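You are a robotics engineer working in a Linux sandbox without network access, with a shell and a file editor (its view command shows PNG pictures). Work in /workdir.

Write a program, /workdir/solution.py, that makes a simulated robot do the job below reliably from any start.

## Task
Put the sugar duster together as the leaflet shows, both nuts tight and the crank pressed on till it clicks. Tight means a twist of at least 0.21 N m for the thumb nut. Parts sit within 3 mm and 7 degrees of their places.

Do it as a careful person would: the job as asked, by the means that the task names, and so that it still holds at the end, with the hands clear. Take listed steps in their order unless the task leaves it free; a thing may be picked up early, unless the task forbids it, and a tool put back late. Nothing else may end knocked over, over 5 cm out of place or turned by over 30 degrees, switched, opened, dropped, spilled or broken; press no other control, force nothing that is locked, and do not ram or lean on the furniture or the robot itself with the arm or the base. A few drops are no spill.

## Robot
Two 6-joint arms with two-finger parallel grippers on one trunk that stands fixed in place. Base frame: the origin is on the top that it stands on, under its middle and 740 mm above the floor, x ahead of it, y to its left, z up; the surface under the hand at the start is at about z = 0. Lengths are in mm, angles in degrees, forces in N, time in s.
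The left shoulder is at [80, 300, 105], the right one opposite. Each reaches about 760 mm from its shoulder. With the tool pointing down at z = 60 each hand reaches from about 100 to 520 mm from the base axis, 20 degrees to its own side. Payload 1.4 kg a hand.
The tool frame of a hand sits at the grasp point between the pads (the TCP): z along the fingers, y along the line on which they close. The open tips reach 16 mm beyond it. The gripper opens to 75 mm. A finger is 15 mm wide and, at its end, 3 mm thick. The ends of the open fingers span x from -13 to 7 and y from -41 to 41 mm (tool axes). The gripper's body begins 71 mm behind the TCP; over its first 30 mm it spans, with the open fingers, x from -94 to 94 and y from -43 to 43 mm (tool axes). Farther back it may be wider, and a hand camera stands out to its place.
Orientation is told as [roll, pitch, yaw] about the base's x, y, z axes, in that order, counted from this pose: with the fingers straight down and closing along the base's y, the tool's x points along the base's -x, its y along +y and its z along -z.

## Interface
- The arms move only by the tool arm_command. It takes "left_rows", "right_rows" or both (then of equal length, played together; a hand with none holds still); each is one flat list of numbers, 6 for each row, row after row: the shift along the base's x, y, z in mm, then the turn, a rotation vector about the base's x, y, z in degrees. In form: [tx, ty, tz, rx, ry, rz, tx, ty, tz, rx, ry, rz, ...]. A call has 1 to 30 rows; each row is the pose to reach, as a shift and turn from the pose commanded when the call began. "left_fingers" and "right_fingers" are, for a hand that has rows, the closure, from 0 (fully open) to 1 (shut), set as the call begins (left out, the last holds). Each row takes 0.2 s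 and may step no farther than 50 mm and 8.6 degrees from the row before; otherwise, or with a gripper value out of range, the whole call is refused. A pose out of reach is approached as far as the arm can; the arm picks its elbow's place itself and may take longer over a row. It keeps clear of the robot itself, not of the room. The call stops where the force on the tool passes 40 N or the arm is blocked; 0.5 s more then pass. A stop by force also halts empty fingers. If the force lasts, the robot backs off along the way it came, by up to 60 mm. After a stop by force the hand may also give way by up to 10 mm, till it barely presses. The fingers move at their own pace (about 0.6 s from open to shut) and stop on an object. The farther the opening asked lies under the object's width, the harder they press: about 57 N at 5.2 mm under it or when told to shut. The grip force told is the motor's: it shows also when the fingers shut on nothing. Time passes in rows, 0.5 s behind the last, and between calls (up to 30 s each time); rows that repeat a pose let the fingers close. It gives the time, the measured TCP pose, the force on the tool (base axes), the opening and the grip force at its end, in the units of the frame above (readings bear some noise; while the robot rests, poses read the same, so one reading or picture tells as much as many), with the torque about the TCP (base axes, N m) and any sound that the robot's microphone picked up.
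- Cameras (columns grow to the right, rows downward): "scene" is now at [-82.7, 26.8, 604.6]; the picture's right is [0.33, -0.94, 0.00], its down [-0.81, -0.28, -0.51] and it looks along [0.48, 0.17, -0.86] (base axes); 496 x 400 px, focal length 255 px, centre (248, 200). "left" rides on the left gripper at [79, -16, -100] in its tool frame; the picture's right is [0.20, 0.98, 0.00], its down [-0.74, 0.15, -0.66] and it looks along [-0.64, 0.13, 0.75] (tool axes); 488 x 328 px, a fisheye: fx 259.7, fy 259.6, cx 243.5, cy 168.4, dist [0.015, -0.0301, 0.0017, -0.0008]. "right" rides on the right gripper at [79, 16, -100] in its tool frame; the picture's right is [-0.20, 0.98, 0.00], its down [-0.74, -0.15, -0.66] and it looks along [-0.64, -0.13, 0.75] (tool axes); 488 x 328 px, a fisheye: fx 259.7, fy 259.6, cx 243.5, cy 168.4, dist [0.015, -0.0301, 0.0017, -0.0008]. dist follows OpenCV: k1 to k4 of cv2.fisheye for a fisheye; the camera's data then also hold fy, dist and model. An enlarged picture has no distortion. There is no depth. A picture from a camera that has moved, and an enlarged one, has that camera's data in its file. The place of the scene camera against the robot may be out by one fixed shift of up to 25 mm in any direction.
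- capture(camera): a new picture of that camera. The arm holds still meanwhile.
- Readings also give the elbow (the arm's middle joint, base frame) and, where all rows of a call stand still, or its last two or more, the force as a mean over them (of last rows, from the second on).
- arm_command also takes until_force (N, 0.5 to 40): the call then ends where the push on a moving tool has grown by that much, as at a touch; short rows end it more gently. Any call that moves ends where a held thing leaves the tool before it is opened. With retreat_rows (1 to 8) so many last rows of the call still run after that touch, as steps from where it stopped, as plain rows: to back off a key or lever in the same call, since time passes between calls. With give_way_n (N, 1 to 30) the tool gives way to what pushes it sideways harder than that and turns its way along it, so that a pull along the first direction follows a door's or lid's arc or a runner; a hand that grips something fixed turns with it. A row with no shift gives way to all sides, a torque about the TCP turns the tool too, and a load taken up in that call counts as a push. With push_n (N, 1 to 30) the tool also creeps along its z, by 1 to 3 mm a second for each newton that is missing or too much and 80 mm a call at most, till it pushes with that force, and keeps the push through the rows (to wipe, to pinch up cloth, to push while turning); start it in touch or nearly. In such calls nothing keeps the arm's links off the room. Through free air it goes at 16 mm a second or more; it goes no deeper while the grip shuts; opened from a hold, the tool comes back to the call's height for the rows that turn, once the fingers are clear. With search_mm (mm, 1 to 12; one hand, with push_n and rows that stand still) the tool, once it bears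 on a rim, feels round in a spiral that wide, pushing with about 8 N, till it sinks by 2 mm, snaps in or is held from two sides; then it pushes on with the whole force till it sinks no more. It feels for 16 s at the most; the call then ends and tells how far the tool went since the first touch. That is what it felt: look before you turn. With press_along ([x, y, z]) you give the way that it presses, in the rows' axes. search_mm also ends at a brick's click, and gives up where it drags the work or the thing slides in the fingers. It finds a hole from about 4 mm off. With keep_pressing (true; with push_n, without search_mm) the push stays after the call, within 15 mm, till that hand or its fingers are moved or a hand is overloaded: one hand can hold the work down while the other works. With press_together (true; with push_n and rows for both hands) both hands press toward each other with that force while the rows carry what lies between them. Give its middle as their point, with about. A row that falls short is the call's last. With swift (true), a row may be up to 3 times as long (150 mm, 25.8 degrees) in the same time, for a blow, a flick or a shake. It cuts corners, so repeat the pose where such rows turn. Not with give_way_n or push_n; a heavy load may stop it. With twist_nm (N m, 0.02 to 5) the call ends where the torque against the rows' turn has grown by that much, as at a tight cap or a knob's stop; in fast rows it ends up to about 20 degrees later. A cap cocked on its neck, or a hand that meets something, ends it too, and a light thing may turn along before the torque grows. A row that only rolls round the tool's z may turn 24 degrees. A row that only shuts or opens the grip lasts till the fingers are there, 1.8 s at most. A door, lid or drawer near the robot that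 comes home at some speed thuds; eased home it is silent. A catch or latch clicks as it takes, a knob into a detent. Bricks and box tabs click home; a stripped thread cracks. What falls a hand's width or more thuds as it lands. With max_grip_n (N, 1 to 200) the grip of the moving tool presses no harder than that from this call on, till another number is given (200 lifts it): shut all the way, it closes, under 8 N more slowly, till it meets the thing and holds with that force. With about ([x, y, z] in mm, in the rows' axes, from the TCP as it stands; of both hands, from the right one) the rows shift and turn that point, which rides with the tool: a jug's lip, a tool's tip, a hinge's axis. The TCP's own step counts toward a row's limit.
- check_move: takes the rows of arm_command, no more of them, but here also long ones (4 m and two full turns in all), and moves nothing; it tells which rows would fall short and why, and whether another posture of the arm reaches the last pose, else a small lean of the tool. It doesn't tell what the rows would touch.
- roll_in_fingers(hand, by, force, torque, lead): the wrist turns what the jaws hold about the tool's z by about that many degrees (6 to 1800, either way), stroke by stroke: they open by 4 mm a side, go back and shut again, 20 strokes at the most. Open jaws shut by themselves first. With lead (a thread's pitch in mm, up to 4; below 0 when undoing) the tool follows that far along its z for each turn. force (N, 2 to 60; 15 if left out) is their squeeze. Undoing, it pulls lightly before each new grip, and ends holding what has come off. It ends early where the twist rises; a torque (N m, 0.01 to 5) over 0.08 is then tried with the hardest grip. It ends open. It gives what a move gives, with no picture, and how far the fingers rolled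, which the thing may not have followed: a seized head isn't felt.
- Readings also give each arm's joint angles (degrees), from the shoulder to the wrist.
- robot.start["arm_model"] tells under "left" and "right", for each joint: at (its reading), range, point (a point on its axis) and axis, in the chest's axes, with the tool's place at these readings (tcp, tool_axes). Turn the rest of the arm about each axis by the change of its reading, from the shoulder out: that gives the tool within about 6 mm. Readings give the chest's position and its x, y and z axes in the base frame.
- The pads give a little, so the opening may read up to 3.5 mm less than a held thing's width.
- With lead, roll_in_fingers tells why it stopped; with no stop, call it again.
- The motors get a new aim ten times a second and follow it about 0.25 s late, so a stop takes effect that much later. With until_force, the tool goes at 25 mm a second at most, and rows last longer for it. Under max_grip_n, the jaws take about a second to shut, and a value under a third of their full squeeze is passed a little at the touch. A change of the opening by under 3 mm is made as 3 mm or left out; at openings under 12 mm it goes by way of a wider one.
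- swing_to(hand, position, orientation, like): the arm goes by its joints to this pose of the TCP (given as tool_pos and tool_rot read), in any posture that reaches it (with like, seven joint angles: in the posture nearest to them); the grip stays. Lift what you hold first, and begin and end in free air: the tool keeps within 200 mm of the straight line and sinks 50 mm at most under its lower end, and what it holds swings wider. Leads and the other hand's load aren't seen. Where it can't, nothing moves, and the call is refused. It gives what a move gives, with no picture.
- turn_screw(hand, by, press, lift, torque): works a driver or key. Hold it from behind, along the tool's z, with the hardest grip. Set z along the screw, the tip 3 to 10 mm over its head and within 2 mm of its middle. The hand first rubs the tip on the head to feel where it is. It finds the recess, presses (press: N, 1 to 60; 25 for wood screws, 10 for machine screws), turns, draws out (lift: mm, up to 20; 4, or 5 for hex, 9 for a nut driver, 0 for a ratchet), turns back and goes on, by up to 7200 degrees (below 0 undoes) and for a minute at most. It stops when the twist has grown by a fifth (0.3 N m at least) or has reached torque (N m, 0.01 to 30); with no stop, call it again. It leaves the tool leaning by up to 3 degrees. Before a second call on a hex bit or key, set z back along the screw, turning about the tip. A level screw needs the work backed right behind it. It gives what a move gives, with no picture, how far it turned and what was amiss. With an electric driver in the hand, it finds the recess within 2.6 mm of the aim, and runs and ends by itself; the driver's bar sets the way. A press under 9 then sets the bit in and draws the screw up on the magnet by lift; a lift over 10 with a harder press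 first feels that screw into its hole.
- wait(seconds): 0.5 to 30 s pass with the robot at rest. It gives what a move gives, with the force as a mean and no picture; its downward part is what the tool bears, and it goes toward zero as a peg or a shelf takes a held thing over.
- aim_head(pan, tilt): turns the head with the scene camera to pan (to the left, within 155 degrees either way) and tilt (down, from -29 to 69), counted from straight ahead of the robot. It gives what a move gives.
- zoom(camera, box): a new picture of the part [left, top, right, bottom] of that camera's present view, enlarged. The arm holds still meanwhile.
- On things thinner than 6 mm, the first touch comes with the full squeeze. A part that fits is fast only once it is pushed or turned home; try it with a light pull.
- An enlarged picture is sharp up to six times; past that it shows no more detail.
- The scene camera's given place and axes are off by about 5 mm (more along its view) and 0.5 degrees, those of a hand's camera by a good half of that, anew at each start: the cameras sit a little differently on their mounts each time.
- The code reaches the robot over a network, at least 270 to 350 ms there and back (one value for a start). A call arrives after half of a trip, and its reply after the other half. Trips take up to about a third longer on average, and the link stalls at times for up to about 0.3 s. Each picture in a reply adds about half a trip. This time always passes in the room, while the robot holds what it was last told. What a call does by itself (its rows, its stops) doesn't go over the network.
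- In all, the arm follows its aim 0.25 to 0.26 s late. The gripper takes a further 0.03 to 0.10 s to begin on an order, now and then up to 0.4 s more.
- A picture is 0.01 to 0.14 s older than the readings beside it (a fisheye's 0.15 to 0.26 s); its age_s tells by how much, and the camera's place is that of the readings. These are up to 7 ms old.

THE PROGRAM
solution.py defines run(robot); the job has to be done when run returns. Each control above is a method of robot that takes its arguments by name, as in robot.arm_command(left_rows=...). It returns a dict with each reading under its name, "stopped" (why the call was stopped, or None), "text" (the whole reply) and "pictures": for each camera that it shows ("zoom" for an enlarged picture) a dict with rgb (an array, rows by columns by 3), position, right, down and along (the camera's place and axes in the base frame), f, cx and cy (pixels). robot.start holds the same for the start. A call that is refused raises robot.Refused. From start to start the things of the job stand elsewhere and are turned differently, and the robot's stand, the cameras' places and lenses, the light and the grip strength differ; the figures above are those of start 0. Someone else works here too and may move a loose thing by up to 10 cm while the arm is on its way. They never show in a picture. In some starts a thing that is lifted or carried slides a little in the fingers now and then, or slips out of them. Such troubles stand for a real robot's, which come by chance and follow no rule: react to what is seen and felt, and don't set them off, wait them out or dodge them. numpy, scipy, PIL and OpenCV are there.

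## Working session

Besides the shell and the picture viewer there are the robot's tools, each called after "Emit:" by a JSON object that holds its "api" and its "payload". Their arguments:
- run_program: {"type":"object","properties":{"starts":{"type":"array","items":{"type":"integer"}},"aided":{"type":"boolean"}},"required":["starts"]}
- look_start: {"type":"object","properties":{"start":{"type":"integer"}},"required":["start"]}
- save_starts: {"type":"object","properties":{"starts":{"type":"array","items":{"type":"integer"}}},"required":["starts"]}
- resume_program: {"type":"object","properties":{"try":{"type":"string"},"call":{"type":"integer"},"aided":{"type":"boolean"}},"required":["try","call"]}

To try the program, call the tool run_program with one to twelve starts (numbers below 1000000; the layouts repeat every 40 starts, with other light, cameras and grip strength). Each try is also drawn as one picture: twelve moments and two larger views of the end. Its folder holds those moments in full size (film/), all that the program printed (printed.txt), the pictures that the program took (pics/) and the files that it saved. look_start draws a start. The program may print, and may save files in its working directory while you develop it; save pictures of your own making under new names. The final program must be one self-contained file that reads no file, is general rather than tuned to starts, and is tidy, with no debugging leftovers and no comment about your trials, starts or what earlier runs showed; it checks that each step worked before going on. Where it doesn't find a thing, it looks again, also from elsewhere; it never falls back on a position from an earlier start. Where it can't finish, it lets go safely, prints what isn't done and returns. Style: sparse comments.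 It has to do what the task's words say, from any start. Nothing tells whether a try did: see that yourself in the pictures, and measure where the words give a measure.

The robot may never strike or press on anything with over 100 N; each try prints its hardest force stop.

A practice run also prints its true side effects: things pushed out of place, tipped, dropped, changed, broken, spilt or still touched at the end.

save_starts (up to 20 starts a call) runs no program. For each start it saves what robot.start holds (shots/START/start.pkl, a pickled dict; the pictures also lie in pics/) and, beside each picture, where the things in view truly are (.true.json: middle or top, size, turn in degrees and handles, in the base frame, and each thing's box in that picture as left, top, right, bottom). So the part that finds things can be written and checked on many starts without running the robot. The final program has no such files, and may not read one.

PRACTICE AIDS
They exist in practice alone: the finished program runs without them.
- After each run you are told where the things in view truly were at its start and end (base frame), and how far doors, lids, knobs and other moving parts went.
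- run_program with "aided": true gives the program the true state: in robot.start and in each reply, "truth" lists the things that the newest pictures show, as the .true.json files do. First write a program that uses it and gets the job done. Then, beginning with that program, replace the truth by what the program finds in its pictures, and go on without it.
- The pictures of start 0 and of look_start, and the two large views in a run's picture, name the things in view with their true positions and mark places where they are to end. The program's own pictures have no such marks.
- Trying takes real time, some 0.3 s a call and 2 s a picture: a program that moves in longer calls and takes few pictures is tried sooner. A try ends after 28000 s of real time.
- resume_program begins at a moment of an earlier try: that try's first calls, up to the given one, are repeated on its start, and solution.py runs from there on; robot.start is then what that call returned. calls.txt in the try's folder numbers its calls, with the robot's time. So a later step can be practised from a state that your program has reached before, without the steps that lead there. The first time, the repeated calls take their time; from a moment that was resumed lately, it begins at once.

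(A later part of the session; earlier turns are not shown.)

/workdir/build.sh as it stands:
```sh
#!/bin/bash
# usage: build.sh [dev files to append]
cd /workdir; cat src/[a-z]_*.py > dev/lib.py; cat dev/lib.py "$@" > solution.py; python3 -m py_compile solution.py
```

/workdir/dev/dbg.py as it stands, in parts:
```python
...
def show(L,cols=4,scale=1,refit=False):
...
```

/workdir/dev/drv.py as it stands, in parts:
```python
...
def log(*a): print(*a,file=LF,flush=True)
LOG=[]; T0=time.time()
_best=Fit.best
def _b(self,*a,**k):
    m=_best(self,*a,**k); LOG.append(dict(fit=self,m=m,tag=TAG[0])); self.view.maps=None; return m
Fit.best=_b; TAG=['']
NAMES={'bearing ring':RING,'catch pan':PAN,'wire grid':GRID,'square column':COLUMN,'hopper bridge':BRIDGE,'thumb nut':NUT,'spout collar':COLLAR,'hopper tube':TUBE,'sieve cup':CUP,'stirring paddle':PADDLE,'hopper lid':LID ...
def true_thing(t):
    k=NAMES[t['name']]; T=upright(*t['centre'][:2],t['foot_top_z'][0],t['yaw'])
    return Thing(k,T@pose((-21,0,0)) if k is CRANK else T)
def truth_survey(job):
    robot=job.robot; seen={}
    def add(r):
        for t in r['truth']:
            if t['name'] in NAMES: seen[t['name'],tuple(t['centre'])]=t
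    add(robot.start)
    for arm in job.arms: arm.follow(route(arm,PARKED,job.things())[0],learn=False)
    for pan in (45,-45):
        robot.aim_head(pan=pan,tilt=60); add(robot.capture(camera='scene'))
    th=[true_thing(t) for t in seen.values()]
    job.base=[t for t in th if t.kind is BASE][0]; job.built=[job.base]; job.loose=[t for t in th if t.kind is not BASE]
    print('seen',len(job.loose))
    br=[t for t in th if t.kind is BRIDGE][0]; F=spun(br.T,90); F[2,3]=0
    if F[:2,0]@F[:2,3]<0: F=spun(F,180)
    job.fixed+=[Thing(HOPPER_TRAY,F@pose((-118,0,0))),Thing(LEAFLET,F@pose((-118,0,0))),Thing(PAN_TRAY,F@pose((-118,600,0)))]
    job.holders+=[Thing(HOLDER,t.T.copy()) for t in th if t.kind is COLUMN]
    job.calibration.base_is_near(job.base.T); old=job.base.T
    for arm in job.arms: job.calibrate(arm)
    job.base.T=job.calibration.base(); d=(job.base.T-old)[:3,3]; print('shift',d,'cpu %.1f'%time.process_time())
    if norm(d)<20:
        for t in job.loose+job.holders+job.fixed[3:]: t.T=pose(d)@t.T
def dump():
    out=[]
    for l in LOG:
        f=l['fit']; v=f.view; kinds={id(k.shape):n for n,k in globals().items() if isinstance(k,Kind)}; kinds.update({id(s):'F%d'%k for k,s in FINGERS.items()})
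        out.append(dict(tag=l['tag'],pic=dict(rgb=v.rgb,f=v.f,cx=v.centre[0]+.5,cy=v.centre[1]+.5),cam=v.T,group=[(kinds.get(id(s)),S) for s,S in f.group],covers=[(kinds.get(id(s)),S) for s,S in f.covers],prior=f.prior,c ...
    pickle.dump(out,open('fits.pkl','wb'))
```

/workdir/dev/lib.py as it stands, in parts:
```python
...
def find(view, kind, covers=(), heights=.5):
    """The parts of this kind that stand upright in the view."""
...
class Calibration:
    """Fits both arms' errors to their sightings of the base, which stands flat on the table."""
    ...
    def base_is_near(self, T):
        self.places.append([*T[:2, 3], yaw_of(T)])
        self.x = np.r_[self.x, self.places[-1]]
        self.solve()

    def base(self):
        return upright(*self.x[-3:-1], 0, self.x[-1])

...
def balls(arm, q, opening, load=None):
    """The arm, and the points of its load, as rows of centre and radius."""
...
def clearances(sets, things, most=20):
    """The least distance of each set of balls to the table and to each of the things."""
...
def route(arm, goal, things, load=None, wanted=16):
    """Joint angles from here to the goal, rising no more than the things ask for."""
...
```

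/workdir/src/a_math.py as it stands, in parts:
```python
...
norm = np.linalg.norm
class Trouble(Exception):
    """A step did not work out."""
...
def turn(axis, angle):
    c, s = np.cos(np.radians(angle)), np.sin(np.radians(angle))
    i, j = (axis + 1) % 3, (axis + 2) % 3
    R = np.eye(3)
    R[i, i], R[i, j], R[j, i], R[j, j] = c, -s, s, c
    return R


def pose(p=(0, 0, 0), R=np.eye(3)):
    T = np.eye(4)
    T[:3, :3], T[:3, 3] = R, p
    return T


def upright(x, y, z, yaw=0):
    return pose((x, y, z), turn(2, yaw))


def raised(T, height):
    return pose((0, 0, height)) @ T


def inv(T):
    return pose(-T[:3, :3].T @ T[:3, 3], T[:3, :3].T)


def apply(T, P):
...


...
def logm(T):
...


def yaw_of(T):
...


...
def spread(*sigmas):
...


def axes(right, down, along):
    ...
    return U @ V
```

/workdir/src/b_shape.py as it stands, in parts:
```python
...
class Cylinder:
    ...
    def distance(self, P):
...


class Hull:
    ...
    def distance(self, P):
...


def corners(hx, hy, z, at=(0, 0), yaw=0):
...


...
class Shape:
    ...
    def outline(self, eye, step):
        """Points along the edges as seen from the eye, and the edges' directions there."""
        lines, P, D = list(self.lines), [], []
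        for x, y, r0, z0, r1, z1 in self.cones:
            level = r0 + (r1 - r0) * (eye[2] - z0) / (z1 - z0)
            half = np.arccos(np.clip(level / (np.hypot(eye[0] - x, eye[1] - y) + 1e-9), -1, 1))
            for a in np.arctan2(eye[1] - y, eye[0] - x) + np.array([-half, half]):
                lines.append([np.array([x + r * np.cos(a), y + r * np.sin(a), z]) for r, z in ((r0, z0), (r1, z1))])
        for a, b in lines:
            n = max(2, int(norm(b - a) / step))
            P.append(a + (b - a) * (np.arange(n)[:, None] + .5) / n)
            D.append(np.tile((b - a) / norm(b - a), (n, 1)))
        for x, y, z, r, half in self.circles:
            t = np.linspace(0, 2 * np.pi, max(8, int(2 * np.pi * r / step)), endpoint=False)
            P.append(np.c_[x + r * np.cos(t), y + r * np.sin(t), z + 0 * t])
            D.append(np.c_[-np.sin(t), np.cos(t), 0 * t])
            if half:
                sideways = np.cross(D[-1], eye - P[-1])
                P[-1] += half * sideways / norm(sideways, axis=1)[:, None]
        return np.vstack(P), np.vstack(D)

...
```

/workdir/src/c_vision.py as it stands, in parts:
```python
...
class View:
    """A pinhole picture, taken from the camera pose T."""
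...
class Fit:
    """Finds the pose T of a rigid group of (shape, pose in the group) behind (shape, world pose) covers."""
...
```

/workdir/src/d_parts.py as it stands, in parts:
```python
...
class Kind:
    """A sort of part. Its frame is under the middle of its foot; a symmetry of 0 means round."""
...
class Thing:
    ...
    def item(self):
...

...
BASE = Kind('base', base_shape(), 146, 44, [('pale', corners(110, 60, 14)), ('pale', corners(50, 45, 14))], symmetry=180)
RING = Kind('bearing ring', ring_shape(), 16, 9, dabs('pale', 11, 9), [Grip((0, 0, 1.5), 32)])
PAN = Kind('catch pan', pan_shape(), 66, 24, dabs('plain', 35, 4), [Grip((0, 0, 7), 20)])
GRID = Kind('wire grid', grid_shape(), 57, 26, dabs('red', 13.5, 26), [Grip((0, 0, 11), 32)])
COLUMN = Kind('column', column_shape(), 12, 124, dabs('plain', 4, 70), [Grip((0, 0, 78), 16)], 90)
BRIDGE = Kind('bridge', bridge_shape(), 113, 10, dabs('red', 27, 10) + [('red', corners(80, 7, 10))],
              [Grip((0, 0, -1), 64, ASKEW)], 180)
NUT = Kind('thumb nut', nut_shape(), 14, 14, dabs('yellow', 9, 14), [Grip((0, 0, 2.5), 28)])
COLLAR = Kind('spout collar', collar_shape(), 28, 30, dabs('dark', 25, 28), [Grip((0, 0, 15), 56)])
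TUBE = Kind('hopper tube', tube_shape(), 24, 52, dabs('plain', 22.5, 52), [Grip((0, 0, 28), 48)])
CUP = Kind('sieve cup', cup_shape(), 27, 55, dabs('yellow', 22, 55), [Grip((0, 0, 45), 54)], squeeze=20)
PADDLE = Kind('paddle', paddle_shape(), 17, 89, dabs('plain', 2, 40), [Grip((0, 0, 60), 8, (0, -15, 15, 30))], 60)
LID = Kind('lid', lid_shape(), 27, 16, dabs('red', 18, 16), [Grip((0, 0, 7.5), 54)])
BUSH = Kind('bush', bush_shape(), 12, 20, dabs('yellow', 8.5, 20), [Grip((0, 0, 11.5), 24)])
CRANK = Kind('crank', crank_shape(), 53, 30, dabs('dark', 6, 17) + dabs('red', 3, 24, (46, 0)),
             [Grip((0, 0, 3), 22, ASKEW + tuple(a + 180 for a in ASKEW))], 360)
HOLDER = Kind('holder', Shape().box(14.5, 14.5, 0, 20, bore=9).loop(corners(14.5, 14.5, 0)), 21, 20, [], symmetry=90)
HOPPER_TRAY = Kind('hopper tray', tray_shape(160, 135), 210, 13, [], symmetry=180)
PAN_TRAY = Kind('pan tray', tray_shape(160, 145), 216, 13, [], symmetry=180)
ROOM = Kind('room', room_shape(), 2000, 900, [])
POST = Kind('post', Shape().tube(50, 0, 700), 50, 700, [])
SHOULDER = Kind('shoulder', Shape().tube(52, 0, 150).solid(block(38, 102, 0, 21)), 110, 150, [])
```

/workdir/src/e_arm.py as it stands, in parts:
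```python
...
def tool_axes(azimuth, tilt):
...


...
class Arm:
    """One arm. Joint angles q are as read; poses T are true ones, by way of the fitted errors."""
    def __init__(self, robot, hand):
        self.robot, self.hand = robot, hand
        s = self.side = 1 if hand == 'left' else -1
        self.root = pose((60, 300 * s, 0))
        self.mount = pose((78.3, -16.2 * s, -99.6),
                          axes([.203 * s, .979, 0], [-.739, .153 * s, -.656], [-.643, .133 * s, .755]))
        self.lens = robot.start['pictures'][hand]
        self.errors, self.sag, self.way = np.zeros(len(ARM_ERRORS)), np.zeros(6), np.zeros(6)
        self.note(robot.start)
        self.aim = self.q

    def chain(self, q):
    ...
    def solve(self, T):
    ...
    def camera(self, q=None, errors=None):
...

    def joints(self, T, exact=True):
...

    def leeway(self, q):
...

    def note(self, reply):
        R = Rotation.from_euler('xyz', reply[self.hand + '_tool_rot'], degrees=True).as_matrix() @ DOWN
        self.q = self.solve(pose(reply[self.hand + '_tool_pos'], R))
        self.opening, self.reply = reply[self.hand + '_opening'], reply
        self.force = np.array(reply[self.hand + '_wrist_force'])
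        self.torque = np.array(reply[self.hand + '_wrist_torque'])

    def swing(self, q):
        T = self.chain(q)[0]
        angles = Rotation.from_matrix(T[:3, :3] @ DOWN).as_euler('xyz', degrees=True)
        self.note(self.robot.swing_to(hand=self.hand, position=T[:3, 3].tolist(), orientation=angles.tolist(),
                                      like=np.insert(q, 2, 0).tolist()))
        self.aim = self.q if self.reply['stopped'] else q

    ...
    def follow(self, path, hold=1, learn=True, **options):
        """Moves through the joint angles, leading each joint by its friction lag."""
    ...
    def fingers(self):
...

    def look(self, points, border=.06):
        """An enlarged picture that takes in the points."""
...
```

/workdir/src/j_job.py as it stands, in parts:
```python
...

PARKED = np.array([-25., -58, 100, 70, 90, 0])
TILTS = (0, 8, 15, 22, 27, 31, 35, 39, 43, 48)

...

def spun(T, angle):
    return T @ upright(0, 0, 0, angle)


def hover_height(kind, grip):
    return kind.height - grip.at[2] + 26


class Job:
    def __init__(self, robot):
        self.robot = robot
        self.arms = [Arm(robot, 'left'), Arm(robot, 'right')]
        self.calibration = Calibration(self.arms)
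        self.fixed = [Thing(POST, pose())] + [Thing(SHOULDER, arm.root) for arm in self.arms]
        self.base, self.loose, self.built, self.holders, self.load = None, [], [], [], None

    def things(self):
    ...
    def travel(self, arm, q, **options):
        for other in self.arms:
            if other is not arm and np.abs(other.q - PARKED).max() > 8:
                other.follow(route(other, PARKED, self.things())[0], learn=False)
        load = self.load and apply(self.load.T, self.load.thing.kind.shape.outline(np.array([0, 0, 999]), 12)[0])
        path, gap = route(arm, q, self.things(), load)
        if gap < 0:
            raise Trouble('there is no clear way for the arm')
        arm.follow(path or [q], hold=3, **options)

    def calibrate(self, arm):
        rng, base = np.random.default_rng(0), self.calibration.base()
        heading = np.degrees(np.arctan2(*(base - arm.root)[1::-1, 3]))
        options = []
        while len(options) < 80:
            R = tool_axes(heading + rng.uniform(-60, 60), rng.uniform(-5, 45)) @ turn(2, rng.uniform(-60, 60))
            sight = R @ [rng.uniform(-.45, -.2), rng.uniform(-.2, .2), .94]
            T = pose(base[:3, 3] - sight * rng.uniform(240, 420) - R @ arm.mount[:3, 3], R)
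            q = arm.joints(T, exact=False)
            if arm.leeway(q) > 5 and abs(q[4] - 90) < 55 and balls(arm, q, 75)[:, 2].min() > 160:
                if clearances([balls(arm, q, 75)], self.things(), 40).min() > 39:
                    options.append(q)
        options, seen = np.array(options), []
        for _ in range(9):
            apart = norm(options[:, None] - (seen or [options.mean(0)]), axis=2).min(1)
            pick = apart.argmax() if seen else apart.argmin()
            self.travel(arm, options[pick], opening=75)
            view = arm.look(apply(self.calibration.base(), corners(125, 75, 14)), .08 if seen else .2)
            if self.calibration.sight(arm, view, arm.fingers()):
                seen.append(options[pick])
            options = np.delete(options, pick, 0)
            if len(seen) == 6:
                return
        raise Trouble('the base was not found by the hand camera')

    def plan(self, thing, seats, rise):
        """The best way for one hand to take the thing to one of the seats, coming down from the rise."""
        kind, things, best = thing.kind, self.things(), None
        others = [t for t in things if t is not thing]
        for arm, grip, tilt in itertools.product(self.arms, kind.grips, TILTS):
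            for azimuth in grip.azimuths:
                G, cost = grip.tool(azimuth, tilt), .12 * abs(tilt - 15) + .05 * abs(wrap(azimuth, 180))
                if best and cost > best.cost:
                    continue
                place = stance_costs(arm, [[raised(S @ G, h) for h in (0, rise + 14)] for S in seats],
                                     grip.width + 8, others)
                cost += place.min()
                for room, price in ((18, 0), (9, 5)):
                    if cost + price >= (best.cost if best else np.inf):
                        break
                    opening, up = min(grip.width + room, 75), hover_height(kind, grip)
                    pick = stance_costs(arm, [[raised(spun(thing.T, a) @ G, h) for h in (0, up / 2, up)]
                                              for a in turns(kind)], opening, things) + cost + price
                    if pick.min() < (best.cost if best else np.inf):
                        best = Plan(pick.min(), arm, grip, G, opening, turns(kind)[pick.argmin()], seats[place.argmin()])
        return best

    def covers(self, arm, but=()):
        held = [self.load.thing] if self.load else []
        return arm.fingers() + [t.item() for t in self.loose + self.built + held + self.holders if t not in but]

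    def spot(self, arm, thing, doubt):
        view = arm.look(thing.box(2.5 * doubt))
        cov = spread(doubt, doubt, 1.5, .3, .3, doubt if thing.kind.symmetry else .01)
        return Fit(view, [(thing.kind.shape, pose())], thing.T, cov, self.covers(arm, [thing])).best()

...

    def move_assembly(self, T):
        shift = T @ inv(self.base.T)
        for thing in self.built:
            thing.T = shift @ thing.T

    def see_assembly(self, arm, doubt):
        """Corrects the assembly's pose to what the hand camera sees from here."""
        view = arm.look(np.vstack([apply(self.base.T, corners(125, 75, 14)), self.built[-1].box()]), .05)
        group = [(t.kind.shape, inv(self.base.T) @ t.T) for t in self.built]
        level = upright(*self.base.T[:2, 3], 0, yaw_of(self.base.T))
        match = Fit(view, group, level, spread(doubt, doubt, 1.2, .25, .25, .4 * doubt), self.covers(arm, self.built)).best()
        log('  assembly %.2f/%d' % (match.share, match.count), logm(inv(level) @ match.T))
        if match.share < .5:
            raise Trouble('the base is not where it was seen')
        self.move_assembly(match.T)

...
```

```bash
cd /workdir && python3 - <<'EOF'
import re
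p='src/b_shape.py'; s=open(p).read()
s=s.replace("P[-1] += half * sideways /","P[-1] += np.sign(half) * max(abs(half), .27 * step) * sideways /")
open(p,'w').write(s)
p='src/j_job.py'; s=open(p).read()
i=s.index("class Job:"); j=s.index("    def plan(")
s=s[:i]+"class Job(Bench):\n"+s[j:]
s=s.replace("PARKED = np.array([-25., -58, 100, 70, 90, 0])\n","")
i=s.index("    def covers("); j=s.index("    def spot(")
s=s[:i]+s[j:]
i=s.index("    def move_assembly("); j=s.index("    def see_assembly(")
s=s[:i]+s[j:]
open(p,'w').write(s)
p='src/e_arm.py'; s=open(p).read()
s=s.replace('''        self.q = self.solve(pose(reply[self.hand + '_tool_pos'], R))
''','''        T, angles = pose(reply[self.hand + '_tool_pos'], R), np.delete(reply[self.hand + '_joint angles'], 2)
        read, P, hinges = self.chain(angles)
        J = np.r_[np.radians(np.cross(hinges, T[:3, 3] - P)).T, hinges.T, 2.5 * np.eye(6)]
        gap = np.r_[(T - read)[:3, 3], logm(T @ inv(read))[3:], np.zeros(6)]
        self.q = angles + np.linalg.lstsq(J, gap, rcond=None)[0]
''')
open(p,'w').write(s)
EOF
cat > src/h_bench.py <<'EOF'
# ---------------------------------------------------------------- the bench

PARKED = np.array([0., -55, 65, 70, 90, 0])
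KIT = [RING, PAN, GRID, COLUMN, COLUMN, BRIDGE, NUT, NUT, COLLAR, TUBE, CUP, PADDLE, LID, BUSH, CRANK]
HEAD_AIMS = [(0, 47), (30, 47), (-30, 47), (-38, 68), (0, 68), (38, 68), (52, 47), (-52, 47)]
HIDDEN_SPOTS = [(90, 130), (40, 290), (150, -10), (300, 260), (0, 420), (480, 150), (330, -50), (130, -220)]


class Bench:
    """What is known of the things on the table, and the ways to look at them."""

    def __init__(self, robot):
        self.robot = robot
        self.arms = [Arm(robot, 'left'), Arm(robot, 'right')]
        self.calibration, self.head_shift = Calibration(self.arms), np.zeros(3)
        self.trunk = [Thing(POST, pose())] + [Thing(SHOULDER, arm.root) for arm in self.arms]
        self.base, self.room, self.load = None, None, None
        self.loose, self.built, self.trays, self.holders, self.views = [], [], {}, [], []

    def furniture(self):
        return [*self.trays.values(), *self.holders, *([self.room] if self.room else [])]

    def things(self):
        return self.trunk + self.furniture() + self.loose + self.built

    def covers(self, arm=None, but=()):
        near = self.loose + self.built + self.holders + ([self.load.thing] if self.load else [])
        return (arm.fingers() if arm else []) + [t.item() for t in near if t not in but]

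    def move_assembly(self, T):
        shift = T @ inv(self.base.T)
        for thing in self.built:
            thing.T = shift @ thing.T

    def park(self, arm):
        if np.abs(arm.q - PARKED).max() > 8:
            arm.follow(route(arm, PARKED, self.things())[0], learn=False)

    def travel(self, arm, q, **options):
        self.park(self.arms[1 - self.arms.index(arm)])
        load = self.load and apply(self.load.T, self.load.thing.kind.shape.outline(np.array([0, 0, 999]), 12)[0])
        path, gap = route(arm, q, self.things(), load)
        if gap < 0:
            raise Trouble('there is no clear way for the arm')
        arm.follow(path or [q], hold=3, **options)

    def head_view(self, pan, tilt):
        self.robot.aim_head(pan=float(pan), tilt=float(tilt))
        picture = self.robot.zoom(camera='scene', box=[149, 120, 347, 280])['pictures']['zoom']
        R = axes(picture['right'], picture['down'], picture['along'])
        return View(picture, pose(self.head_shift + picture['position'], R))

    def vantages(self, arm, point, count):
        """Postures well over the table from which the hand camera has the point in view."""
        rng, options = np.random.default_rng(0), []
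        heading = np.degrees(np.arctan2(*(point - arm.root[:3, 3])[1::-1]))
        for _ in range(4000):
            R = tool_axes(heading + rng.uniform(-60, 60), rng.uniform(-5, 45)) @ turn(2, rng.uniform(-60, 60))
            sight = R @ [rng.uniform(-.45, -.2), rng.uniform(-.2, .2), .94] * rng.uniform(240, 420)
            q = arm.joints(pose(point - sight - R @ arm.mount[:3, 3], R), exact=False)
            if arm.leeway(q) < 5 or abs(q[4] - 90) > 55 or abs(q[0]) > 100:
                continue
            upper_arm = np.linspace(arm.root[:3, 3], arm.chain(q)[1][2], 8)
            blocked = norm(np.linspace(point, point - sight, 12)[:, None] - upper_arm, axis=2).min() < 75
            hand = balls(arm, q, 75)
            if not blocked and hand[:, 2].min() > 160 and clearances([hand], self.things(), 40).min() > 39:
                options.append(q)
                if len(options) == count:
                    break
        return options

    def hand_view(self, arm, point, radius):
        options = self.vantages(arm, point, 25)
        if not options:
            return None
        self.travel(arm, min(options, key=lambda q: norm(q - arm.q) / 200 + arm.camera(q)[2, 2]
                             + norm(arm.camera(q)[:2, 3] - point[:2]) / 150), opening=75)
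        return arm.look(point + corners(radius * .7, radius * .7, 10))

    def calibrate(self, arm):
        options, seen = np.array(self.vantages(arm, self.base.T[:3, 3], 80)), []
        for _ in range(min(len(options), 9)):
            apart = norm(options[:, None] - (seen or [options.mean(0)]), axis=2).min(1)
            choice = apart.argmax() if seen else apart.argmin()
            self.travel(arm, options[choice], opening=75)
            view = arm.look(apply(self.calibration.base(), corners(125, 75, 14)), .08 if seen else .2)
            if self.calibration.sight(arm, view, arm.fingers()):
                seen.append(options[choice])
            elif self.follow_base(arm):
                log('base moved', self.base.T[:2, 3])
            options = np.delete(options, choice, 0)
            if len(seen) == 6:
                return
        raise Trouble('the base was not found by the hand camera')

    def follow_base(self, arm):
        """Looks for the bare base with the head, and tells whether it has been moved."""
        self.park(arm)
        finds = find(self.head_view(np.degrees(np.arctan2(self.base.T[1, 3], self.base.T[0, 3] + 160)), 53), BASE)
        best = max(finds, key=lambda f: f.share * f.count, default=None)
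        if not best or best.share < .65 or norm(logm(inv(self.base.T) @ best.thing.T)[:2]) < 12:
            return False
        self.base.T = upright(*best.thing.T[:2, 3], 0, yaw_of(best.thing.T))
        self.calibration.base_is_near(self.base.T)
        return True

    def missing(self):
        kinds = list(KIT)
        for thing in self.loose + self.built[1:] + ([self.load.thing] if self.load else []):
            kinds.remove(thing.kind)
        return kinds

    def take_stock(self, views, arm=None):
        """Adds the missing parts that the views show."""
        finds = [f for view in views for kind in set(self.missing()) for f in find(view, kind, self.covers(arm))]
        self.views += views
        for f in sorted(finds, key=lambda f: -f.share * min(f.count, 32) - .01 * f.count):
            thing, middle = f.thing, f.thing.T[None, :3, 3] + [0, 0, 6]
            taken = any(norm((t.T - thing.T)[:2, 3]) < 24 for t in self.loose)
            inside = any(t.kind.shape.distance(apply(inv(t.T), middle))[0] < 4 for t in self.trunk + self.built + [self.room] if t)
            if f.share > .6 and f.count > 24 and thing.kind in self.missing() and not taken and not inside:
                self.loose.append(thing)
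                log('found', thing.kind.name, thing.T[:3, 3], '%.2f/%d' % (f.share, f.count))
                self.furnish(thing)

    def furnish(self, thing):
        """The bridge shows where its tray and the leaflet are, and so do the columns in their holders."""
        if thing.kind is BRIDGE and not self.room:
            T = facing_away(upright(*thing.T[:2, 3], 0, yaw_of(thing.T) + 90)) @ pose((-118, 0, 0))
            self.room, self.trays[HOPPER_TRAY] = Thing(ROOM, T), Thing(HOPPER_TRAY, T)
        if thing.kind is COLUMN and len(self.holders) < 2:
            self.holders.append(Thing(HOLDER, upright(*thing.T[:2, 3], 4, yaw_of(thing.T))))
            if len(self.holders) == 2:
                a, b = (t.T[:2, 3] for t in self.holders)
                T = facing_away(upright(*(a + b) / 2, 0, np.degrees(np.arctan2(*(a - b)[::-1])) + 90))
                self.trays[PAN_TRAY] = Thing(PAN_TRAY, T @ pose((-125, 72.5, 0)))

    def see_tray(self, tray, views, doubt, arm=None):
        cov = spread(doubt, doubt, .5, .02, .02, doubt / 3)
        matches = [Fit(view, [(tray.kind.shape, pose())], tray.T, cov, self.covers(arm)).best(.7, 2) for view in views]
        best = max(matches, key=lambda match: match.share * match.count)
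        log('  tray %.2f/%d' % (best.share, best.count), logm(inv(tray.T) @ best.T))
        if best.share > .45 and best.count > 30:
            tray.T = upright(*best.T[:2, 3], 0, yaw_of(best.T))

    def ground_at(self, T):
        """The height of what lies under this place: a tray's floor or the table."""
        on_tray = any((np.abs(apply(inv(t.T), T[:3, 3])[:2]) < TRAY_SIZES[kind]).all() for kind, t in self.trays.items())
        return 4 if on_tray else 0

    def search(self):
        """Looks with the hands at the places that the head may not see, till no part is missing."""
        for (x, y), arm in itertools.product(HIDDEN_SPOTS, self.arms):
            point = apply(arm.root, [x, y * arm.side, 0])
            if not self.missing():
                break
            wanted = {kind in (RING, PAN, GRID, COLUMN, NUT) for kind in self.missing()}
            if (arm.side > 0) not in wanted or self.room and ROOM.shape.distance(apply(inv(self.room.T), point[None]))[0] < 60:
                continue
            view = self.hand_view(arm, point, 170)
            log('search', arm.hand, point, view is not None)
            self.take_stock([view] if view else [], arm)

    def survey(self):
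        for arm in self.arms:
            self.park(arm)
        views = [self.head_view(*aim) for aim in HEAD_AIMS]
        finds = [f for view in views for f in find(view, BASE, heights=12) if f.share > .65]
        if not finds:
            raise Trouble('the base was not found')
        T = max(finds, key=lambda f: f.share * f.count).thing.T
        self.base = Thing(BASE, upright(*T[:2, 3], 0, yaw_of(T)))
        self.built, self.head_shift[2] = [self.base], -T[2, 3]
        for view in views:
            view.T = raised(view.T, -T[2, 3])
        self.take_stock(views)
        self.calibration.base_is_near(self.base.T)
        for arm in self.arms:
            self.calibrate(arm)
        shift = pose((self.calibration.base() - self.base.T)[:3, 3])
        log('shift', shift[:3, 3], self.head_shift)
        self.base.T, self.head_shift = self.calibration.base(), self.head_shift + shift[:3, 3]
        for thing in self.loose + self.furniture() + views:
            thing.T = shift @ thing.T
        self.search()
        for tray in self.trays.values():
            self.see_tray(tray, self.views, 6)
        for thing in self.loose:
            if thing.kind is not BRIDGE:
                thing.T = upright(*thing.T[:2, 3], self.ground_at(thing.T), yaw_of(thing.T))


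EOF
python3 - <<'EOF'
p='/workdir/src/a_math.py'; s=open(p).read()
s=s.replace('''def inv(T):''','''def spun(T, angle):
    return T @ upright(0, 0, 0, angle)


def facing_away(T):
    return T if T[:2, 0] @ T[:2, 3] > 0 else spun(T, 180)


def inv(T):''')
open(p,'w').write(s)
p='/workdir/src/j_job.py'; s=open(p).read()
s=s.replace('''def spun(T, angle):
    return T @ upright(0, 0, 0, angle)


''','')
open(p,'w').write(s)
p='/workdir/src/d_parts.py'; s=open(p).read()
s=s.replace("ROOM = Kind(","TRAY_SIZES = {HOPPER_TRAY: (160, 135), PAN_TRAY: (160, 145)}\nROOM = Kind(")
open(p,'w').write(s)
p='/workdir/dev/drv.py'; s=open(p).read()
i=s.index("def truth_survey"); j=s.index("def dump")
s=s[:i]+'''SENDS=[]; _send=Arm.send
def _s(self,aims,*a,**k):
    q0=self.q; a0=self.aim
    try: _send(self,aims,*a,**k)
    finally: SENDS.append(dict(hand=self.hand,q0=q0,a0=a0,aims=np.array(aims),q=self.q,sag=self.sag.copy(),tag=TAG[0],F=self.force,M=self.torque,t=self.reply['time_s'],opening=self.opening))
Arm.send=_s
def compare(job):
    out=[]
    for t in job.robot.start.get('truth',[]):
        if t['name'] in NAMES:
            k=true_thing(t); c=[x for x in job.loose+job.built if x.kind is k.kind]
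            if c: out.append('%s %s'%(k.kind.name,min([(x.T-k.T)[:3,3] for x in c],key=norm).round()))
    log('vs truth','; '.join(out))
'''+s[j:]
s=s.replace("m=_best(self,*a,**k); LOG.append(dict(fit=self,m=m,tag=TAG[0])); self.view.maps=None; return m","m=_best(self,*a,**k)\n    if TAG[0]: LOG.append(dict(fit=self,m=m,tag=TAG[0]))\n    return m")
s+="    pickle.dump(SENDS,open('sends.pkl','wb'))\ndef dump_views(job): pickle.dump([(dict(rgb=v.rgb,f=v.f,cx=v.centre[0]+.5,cy=v.centre[1]+.5),v.T) for v in job.views],open('views.pkl','wb'))\n"
open(p,'w').write(s)
EOF
cat > dev/e9.py <<'EOF'
def run(robot):
    job=Job(robot)
    try:
        job.survey(); compare(job); print('missing',[k.name for k in job.missing()])
    except Exception as e: print(repr(e)); log(traceback.format_exc())
    dump(); dump_views(job); print('cpu %.0f'%time.process_time())
    pickle.dump(dict(loose=[(t.kind.name,t.T) for t in job.loose],furn=[(t.kind.name,t.T) for t in job.furniture()],base=job.base and job.base.T,errors=[a.errors for a in job.arms]),open('world.pkl','wb'))
EOF
./build.sh dev/drv.py dev/e9.py; grep -n "TILTS =" -B3 src/j_job.py | head; python3 -c "
import pickle;d=pickle.load(open('/workdir/shots/0/start.pkl','rb'));print([k for k in d])"
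```

```text
1-# ---------------------------------------------------------------- the job
2-
3:TILTS = (0, 8, 15, 22, 27, 31, 35, 39, 43, 48)
['stopped', 'text', 'time_s', 'left_tool_pos', 'left_tool_rot', 'left_wrist_force', 'left_wrist_torque', 'left_opening', 'left_grasp_force', 'left_joint angles', 'left_elbow', 'right_tool_pos', 'right_tool_rot', 'right_wrist_force', 'right_wrist_torque', 'right_opening', 'right_grasp_force', 'right_joint angles', 'right_elbow', 'chest position', 'chest axes', 'head pan, tilt', 'pictures', 'arm_model']
```

Emit:
{"api": "run_program", "payload": {"starts": [15], "aided": true}}

```text
start 15: the program ran to its end; ended at 150 s after 46 calls; force stops 0; side effects: none; picture: runs/016_start15/film.png
truly, at the start (base frame, mm): duster base middle [346.0, -217.0, 22.0], turned 176.0 degrees; bearing ring middle [127.0, -2.0, 5.0], turned -29.0 degrees; catch pan middle [242.0, 100.0, 16.0], turned -90.0 degrees; wire grid middle [398.0, 100.0, 17.0], turned -90.0 degrees; hopper bridge middle [438.0, -560.0, 17.0], turned -90.0 degrees; square column middle [445.0, -5.0, 66.0], turned -90.0 degrees; square column middle [445.0, -60.0, 66.0], turned -90.0 degrees; spout collar middle [215.0, -515.0, 19.0], turned 71.0 degrees; hopper tube middle [43.0, -673.0, 26.0], turned 134.0 degrees; sieve cup middle [47.0, -520.0, 28.0], turned -148.0 degrees; stirring paddle middle [363.0, -492.0, 49.0], turned 92.0 degrees; hopper lid middle [282.0, -638.0, 12.0], turned 145.0 degrees; shaft bush middle [288.0, -709.0, 10.0], turned -105.0 degrees; thumb nut middle [281.0, -11.0, 11.0], turned -139.0 degrees; thumb nut middle [295.0, -63.0, 11.0], turned -43.0 degrees; crank handle middle [360.0, -559.0, 19.0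], turned -90.0 degrees
truly, at the end (base frame, mm): duster base middle [346.0, -217.0, 22.0], turned 176.0 degrees; bearing ring middle [127.0, -2.0, 5.0], turned -29.0 degrees; catch pan middle [242.0, 100.0, 16.0], turned -90.0 degrees; wire grid middle [398.0, 100.0, 17.0], turned -90.0 degrees; hopper bridge middle [438.0, -560.0, 17.0], turned -90.0 degrees; square column middle [445.0, -5.0, 66.0], turned -90.0 degrees; square column middle [445.0, -60.0, 66.0], turned -90.0 degrees; spout collar middle [215.0, -515.0, 19.0], turned 71.0 degrees; hopper tube middle [43.0, -673.0, 26.0], turned 134.0 degrees; sieve cup middle [47.0, -520.0, 28.0], turned -148.0 degrees; stirring paddle middle [363.0, -492.0, 49.0], turned 92.0 degrees; hopper lid middle [282.0, -638.0, 12.0], turned 145.0 degrees; shaft bush middle [288.0, -709.0, 10.0], turned -105.0 degrees; thumb nut middle [281.0, -11.0, 11.0], turned -139.0 degrees; thumb nut middle [295.0, -63.0, 11.0], turned -43.0 degrees; crank handle middle [360.0, -559.0, 19.0], turned -90.0 degrees
missing []
cpu 52
```

```bash
cd /workdir && ls src dev runs && wc -l src/*.py && cat build.sh && cat runs/016_start15/log.txt | cut -c1-220
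```

```text
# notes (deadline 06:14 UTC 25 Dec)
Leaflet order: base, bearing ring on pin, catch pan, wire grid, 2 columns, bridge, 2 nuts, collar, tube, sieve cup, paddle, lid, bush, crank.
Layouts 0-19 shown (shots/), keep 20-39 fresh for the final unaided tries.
Base: plate 124.7x74.65 half, top edge z13.4 (14), sockets at +-98, outer half 13.85, inner 8.3, top 44; pin r4.
dev/v0.py = edge fitter, dev/geo.py = geometry fit. Starts of one run_program call run in parallel (2 cores).
dev:
dbg.py
drv.py
e1.py
e2.py
e3.py
e4.py
e5.py
e6.py
e7.py
e8.py
e9.py
geo.py
geo2.py
k0.py
k1.py
lib.py
mont.py
t1.py
t10.py
t11.py
t12.py
t13.py
t14.py
t15.py
t16.py
t17.py
t18.py
t19.py
t2.py
t20.py
t21.py
t22.py
t23.py
t24.py
t25.py
t3.py
t4.py
t5.py
t6.py
t7.py
t8.py
t9.py
v0.py

runs:
001_start0
003_start0
004_start0
005_start1
005_start4
006_start1
007_start1
007_start2
007_start3
008_start1
009_start1
009_start3
009_start4
009_start8
010_start1
010_start3
011_start1
011_start3
011_start4
012_start1
012_start3
012_start4
012_start41
013_start0
013_start1
013_start7
014_start0
014_start10
014_start12
014_start13
014_start15
014_start18
014_start2
014_start3
014_start4
014_start5
014_start6
014_start7
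015_start0
016_start15

src:
a_math.py
b_shape.py
c_vision.py
d_parts.py
e_arm.py
e_find.py
f_calib.py
g_plan.py
h_bench.py
j_job.py
   85 src/a_math.py
  121 src/b_shape.py
  152 src/c_vision.py
  166 src/d_parts.py
  206 src/e_arm.py
   58 src/e_find.py
   57 src/f_calib.py
   77 src/g_plan.py
  192 src/h_bench.py
  236 src/j_job.py
 1350 total
#!/bin/bash
# usage: build.sh [dev files to append]
cd /workdir; cat src/[a-z]_*.py > dev/lib.py; cat dev/lib.py "$@" > solution.py; python3 -m py_compile solution.py
found thumb nut [278.54 -65.65   2.5 ] 1.00/34
found thumb nut [264.55 -13.19   2.5 ] 0.97/36
found lid [ 266.37 -639.95    2.55] 0.96/46
found sieve cup [  31.75 -520.84    2.5 ] 0.95/61
found wire grid [381.91  93.82   2.53] 0.80/449
found bearing ring [114.07  -3.15   2.49] 0.90/50
found bridge [ 421.39 -560.96   11.95] 0.86/157
found catch pan [225.74  94.37   2.64] 0.80/265
found spout collar [ 199.85 -517.38    2.53] 0.80/100
found column [428.71 -63.16   3.98] 0.76/109
found bush [ 271.47 -706.1     2.52] 0.81/31
found column [431.31  -5.69   4.01] 0.75/110
found crank [ 343.71 -540.25    2.52] 0.71/70
found paddle [ 351.89 -494.82    2.46] 0.61/102
shift [14.99  6.83  0.  ] [ 0.    0.   -6.97]
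search right [ 150. -430.    0.] False
search right [ 100. -590.    0.] True
found hopper tube [  46.09 -674.65    2.45] 0.79/131
  tray 0.95/172 [ 3.68  4.78  0.08 -0.   -0.   -0.02]
  tray 0.84/158 [-3.48 -4.79 -0.04 -0.   -0.    2.5 ]
vs truth base [-2.  3.  0.]; bearing ring [2. 6. 0.]; catch pan [-1.  1.  0.]; wire grid [-1.  1.  0.]; bridge [-2.  6. -0.]; column [1. 6. 0.]; column [-1.  4.  0.]; spout collar [-0.  4.  0.]; hopper tube [ 3. -2.  0.]
```

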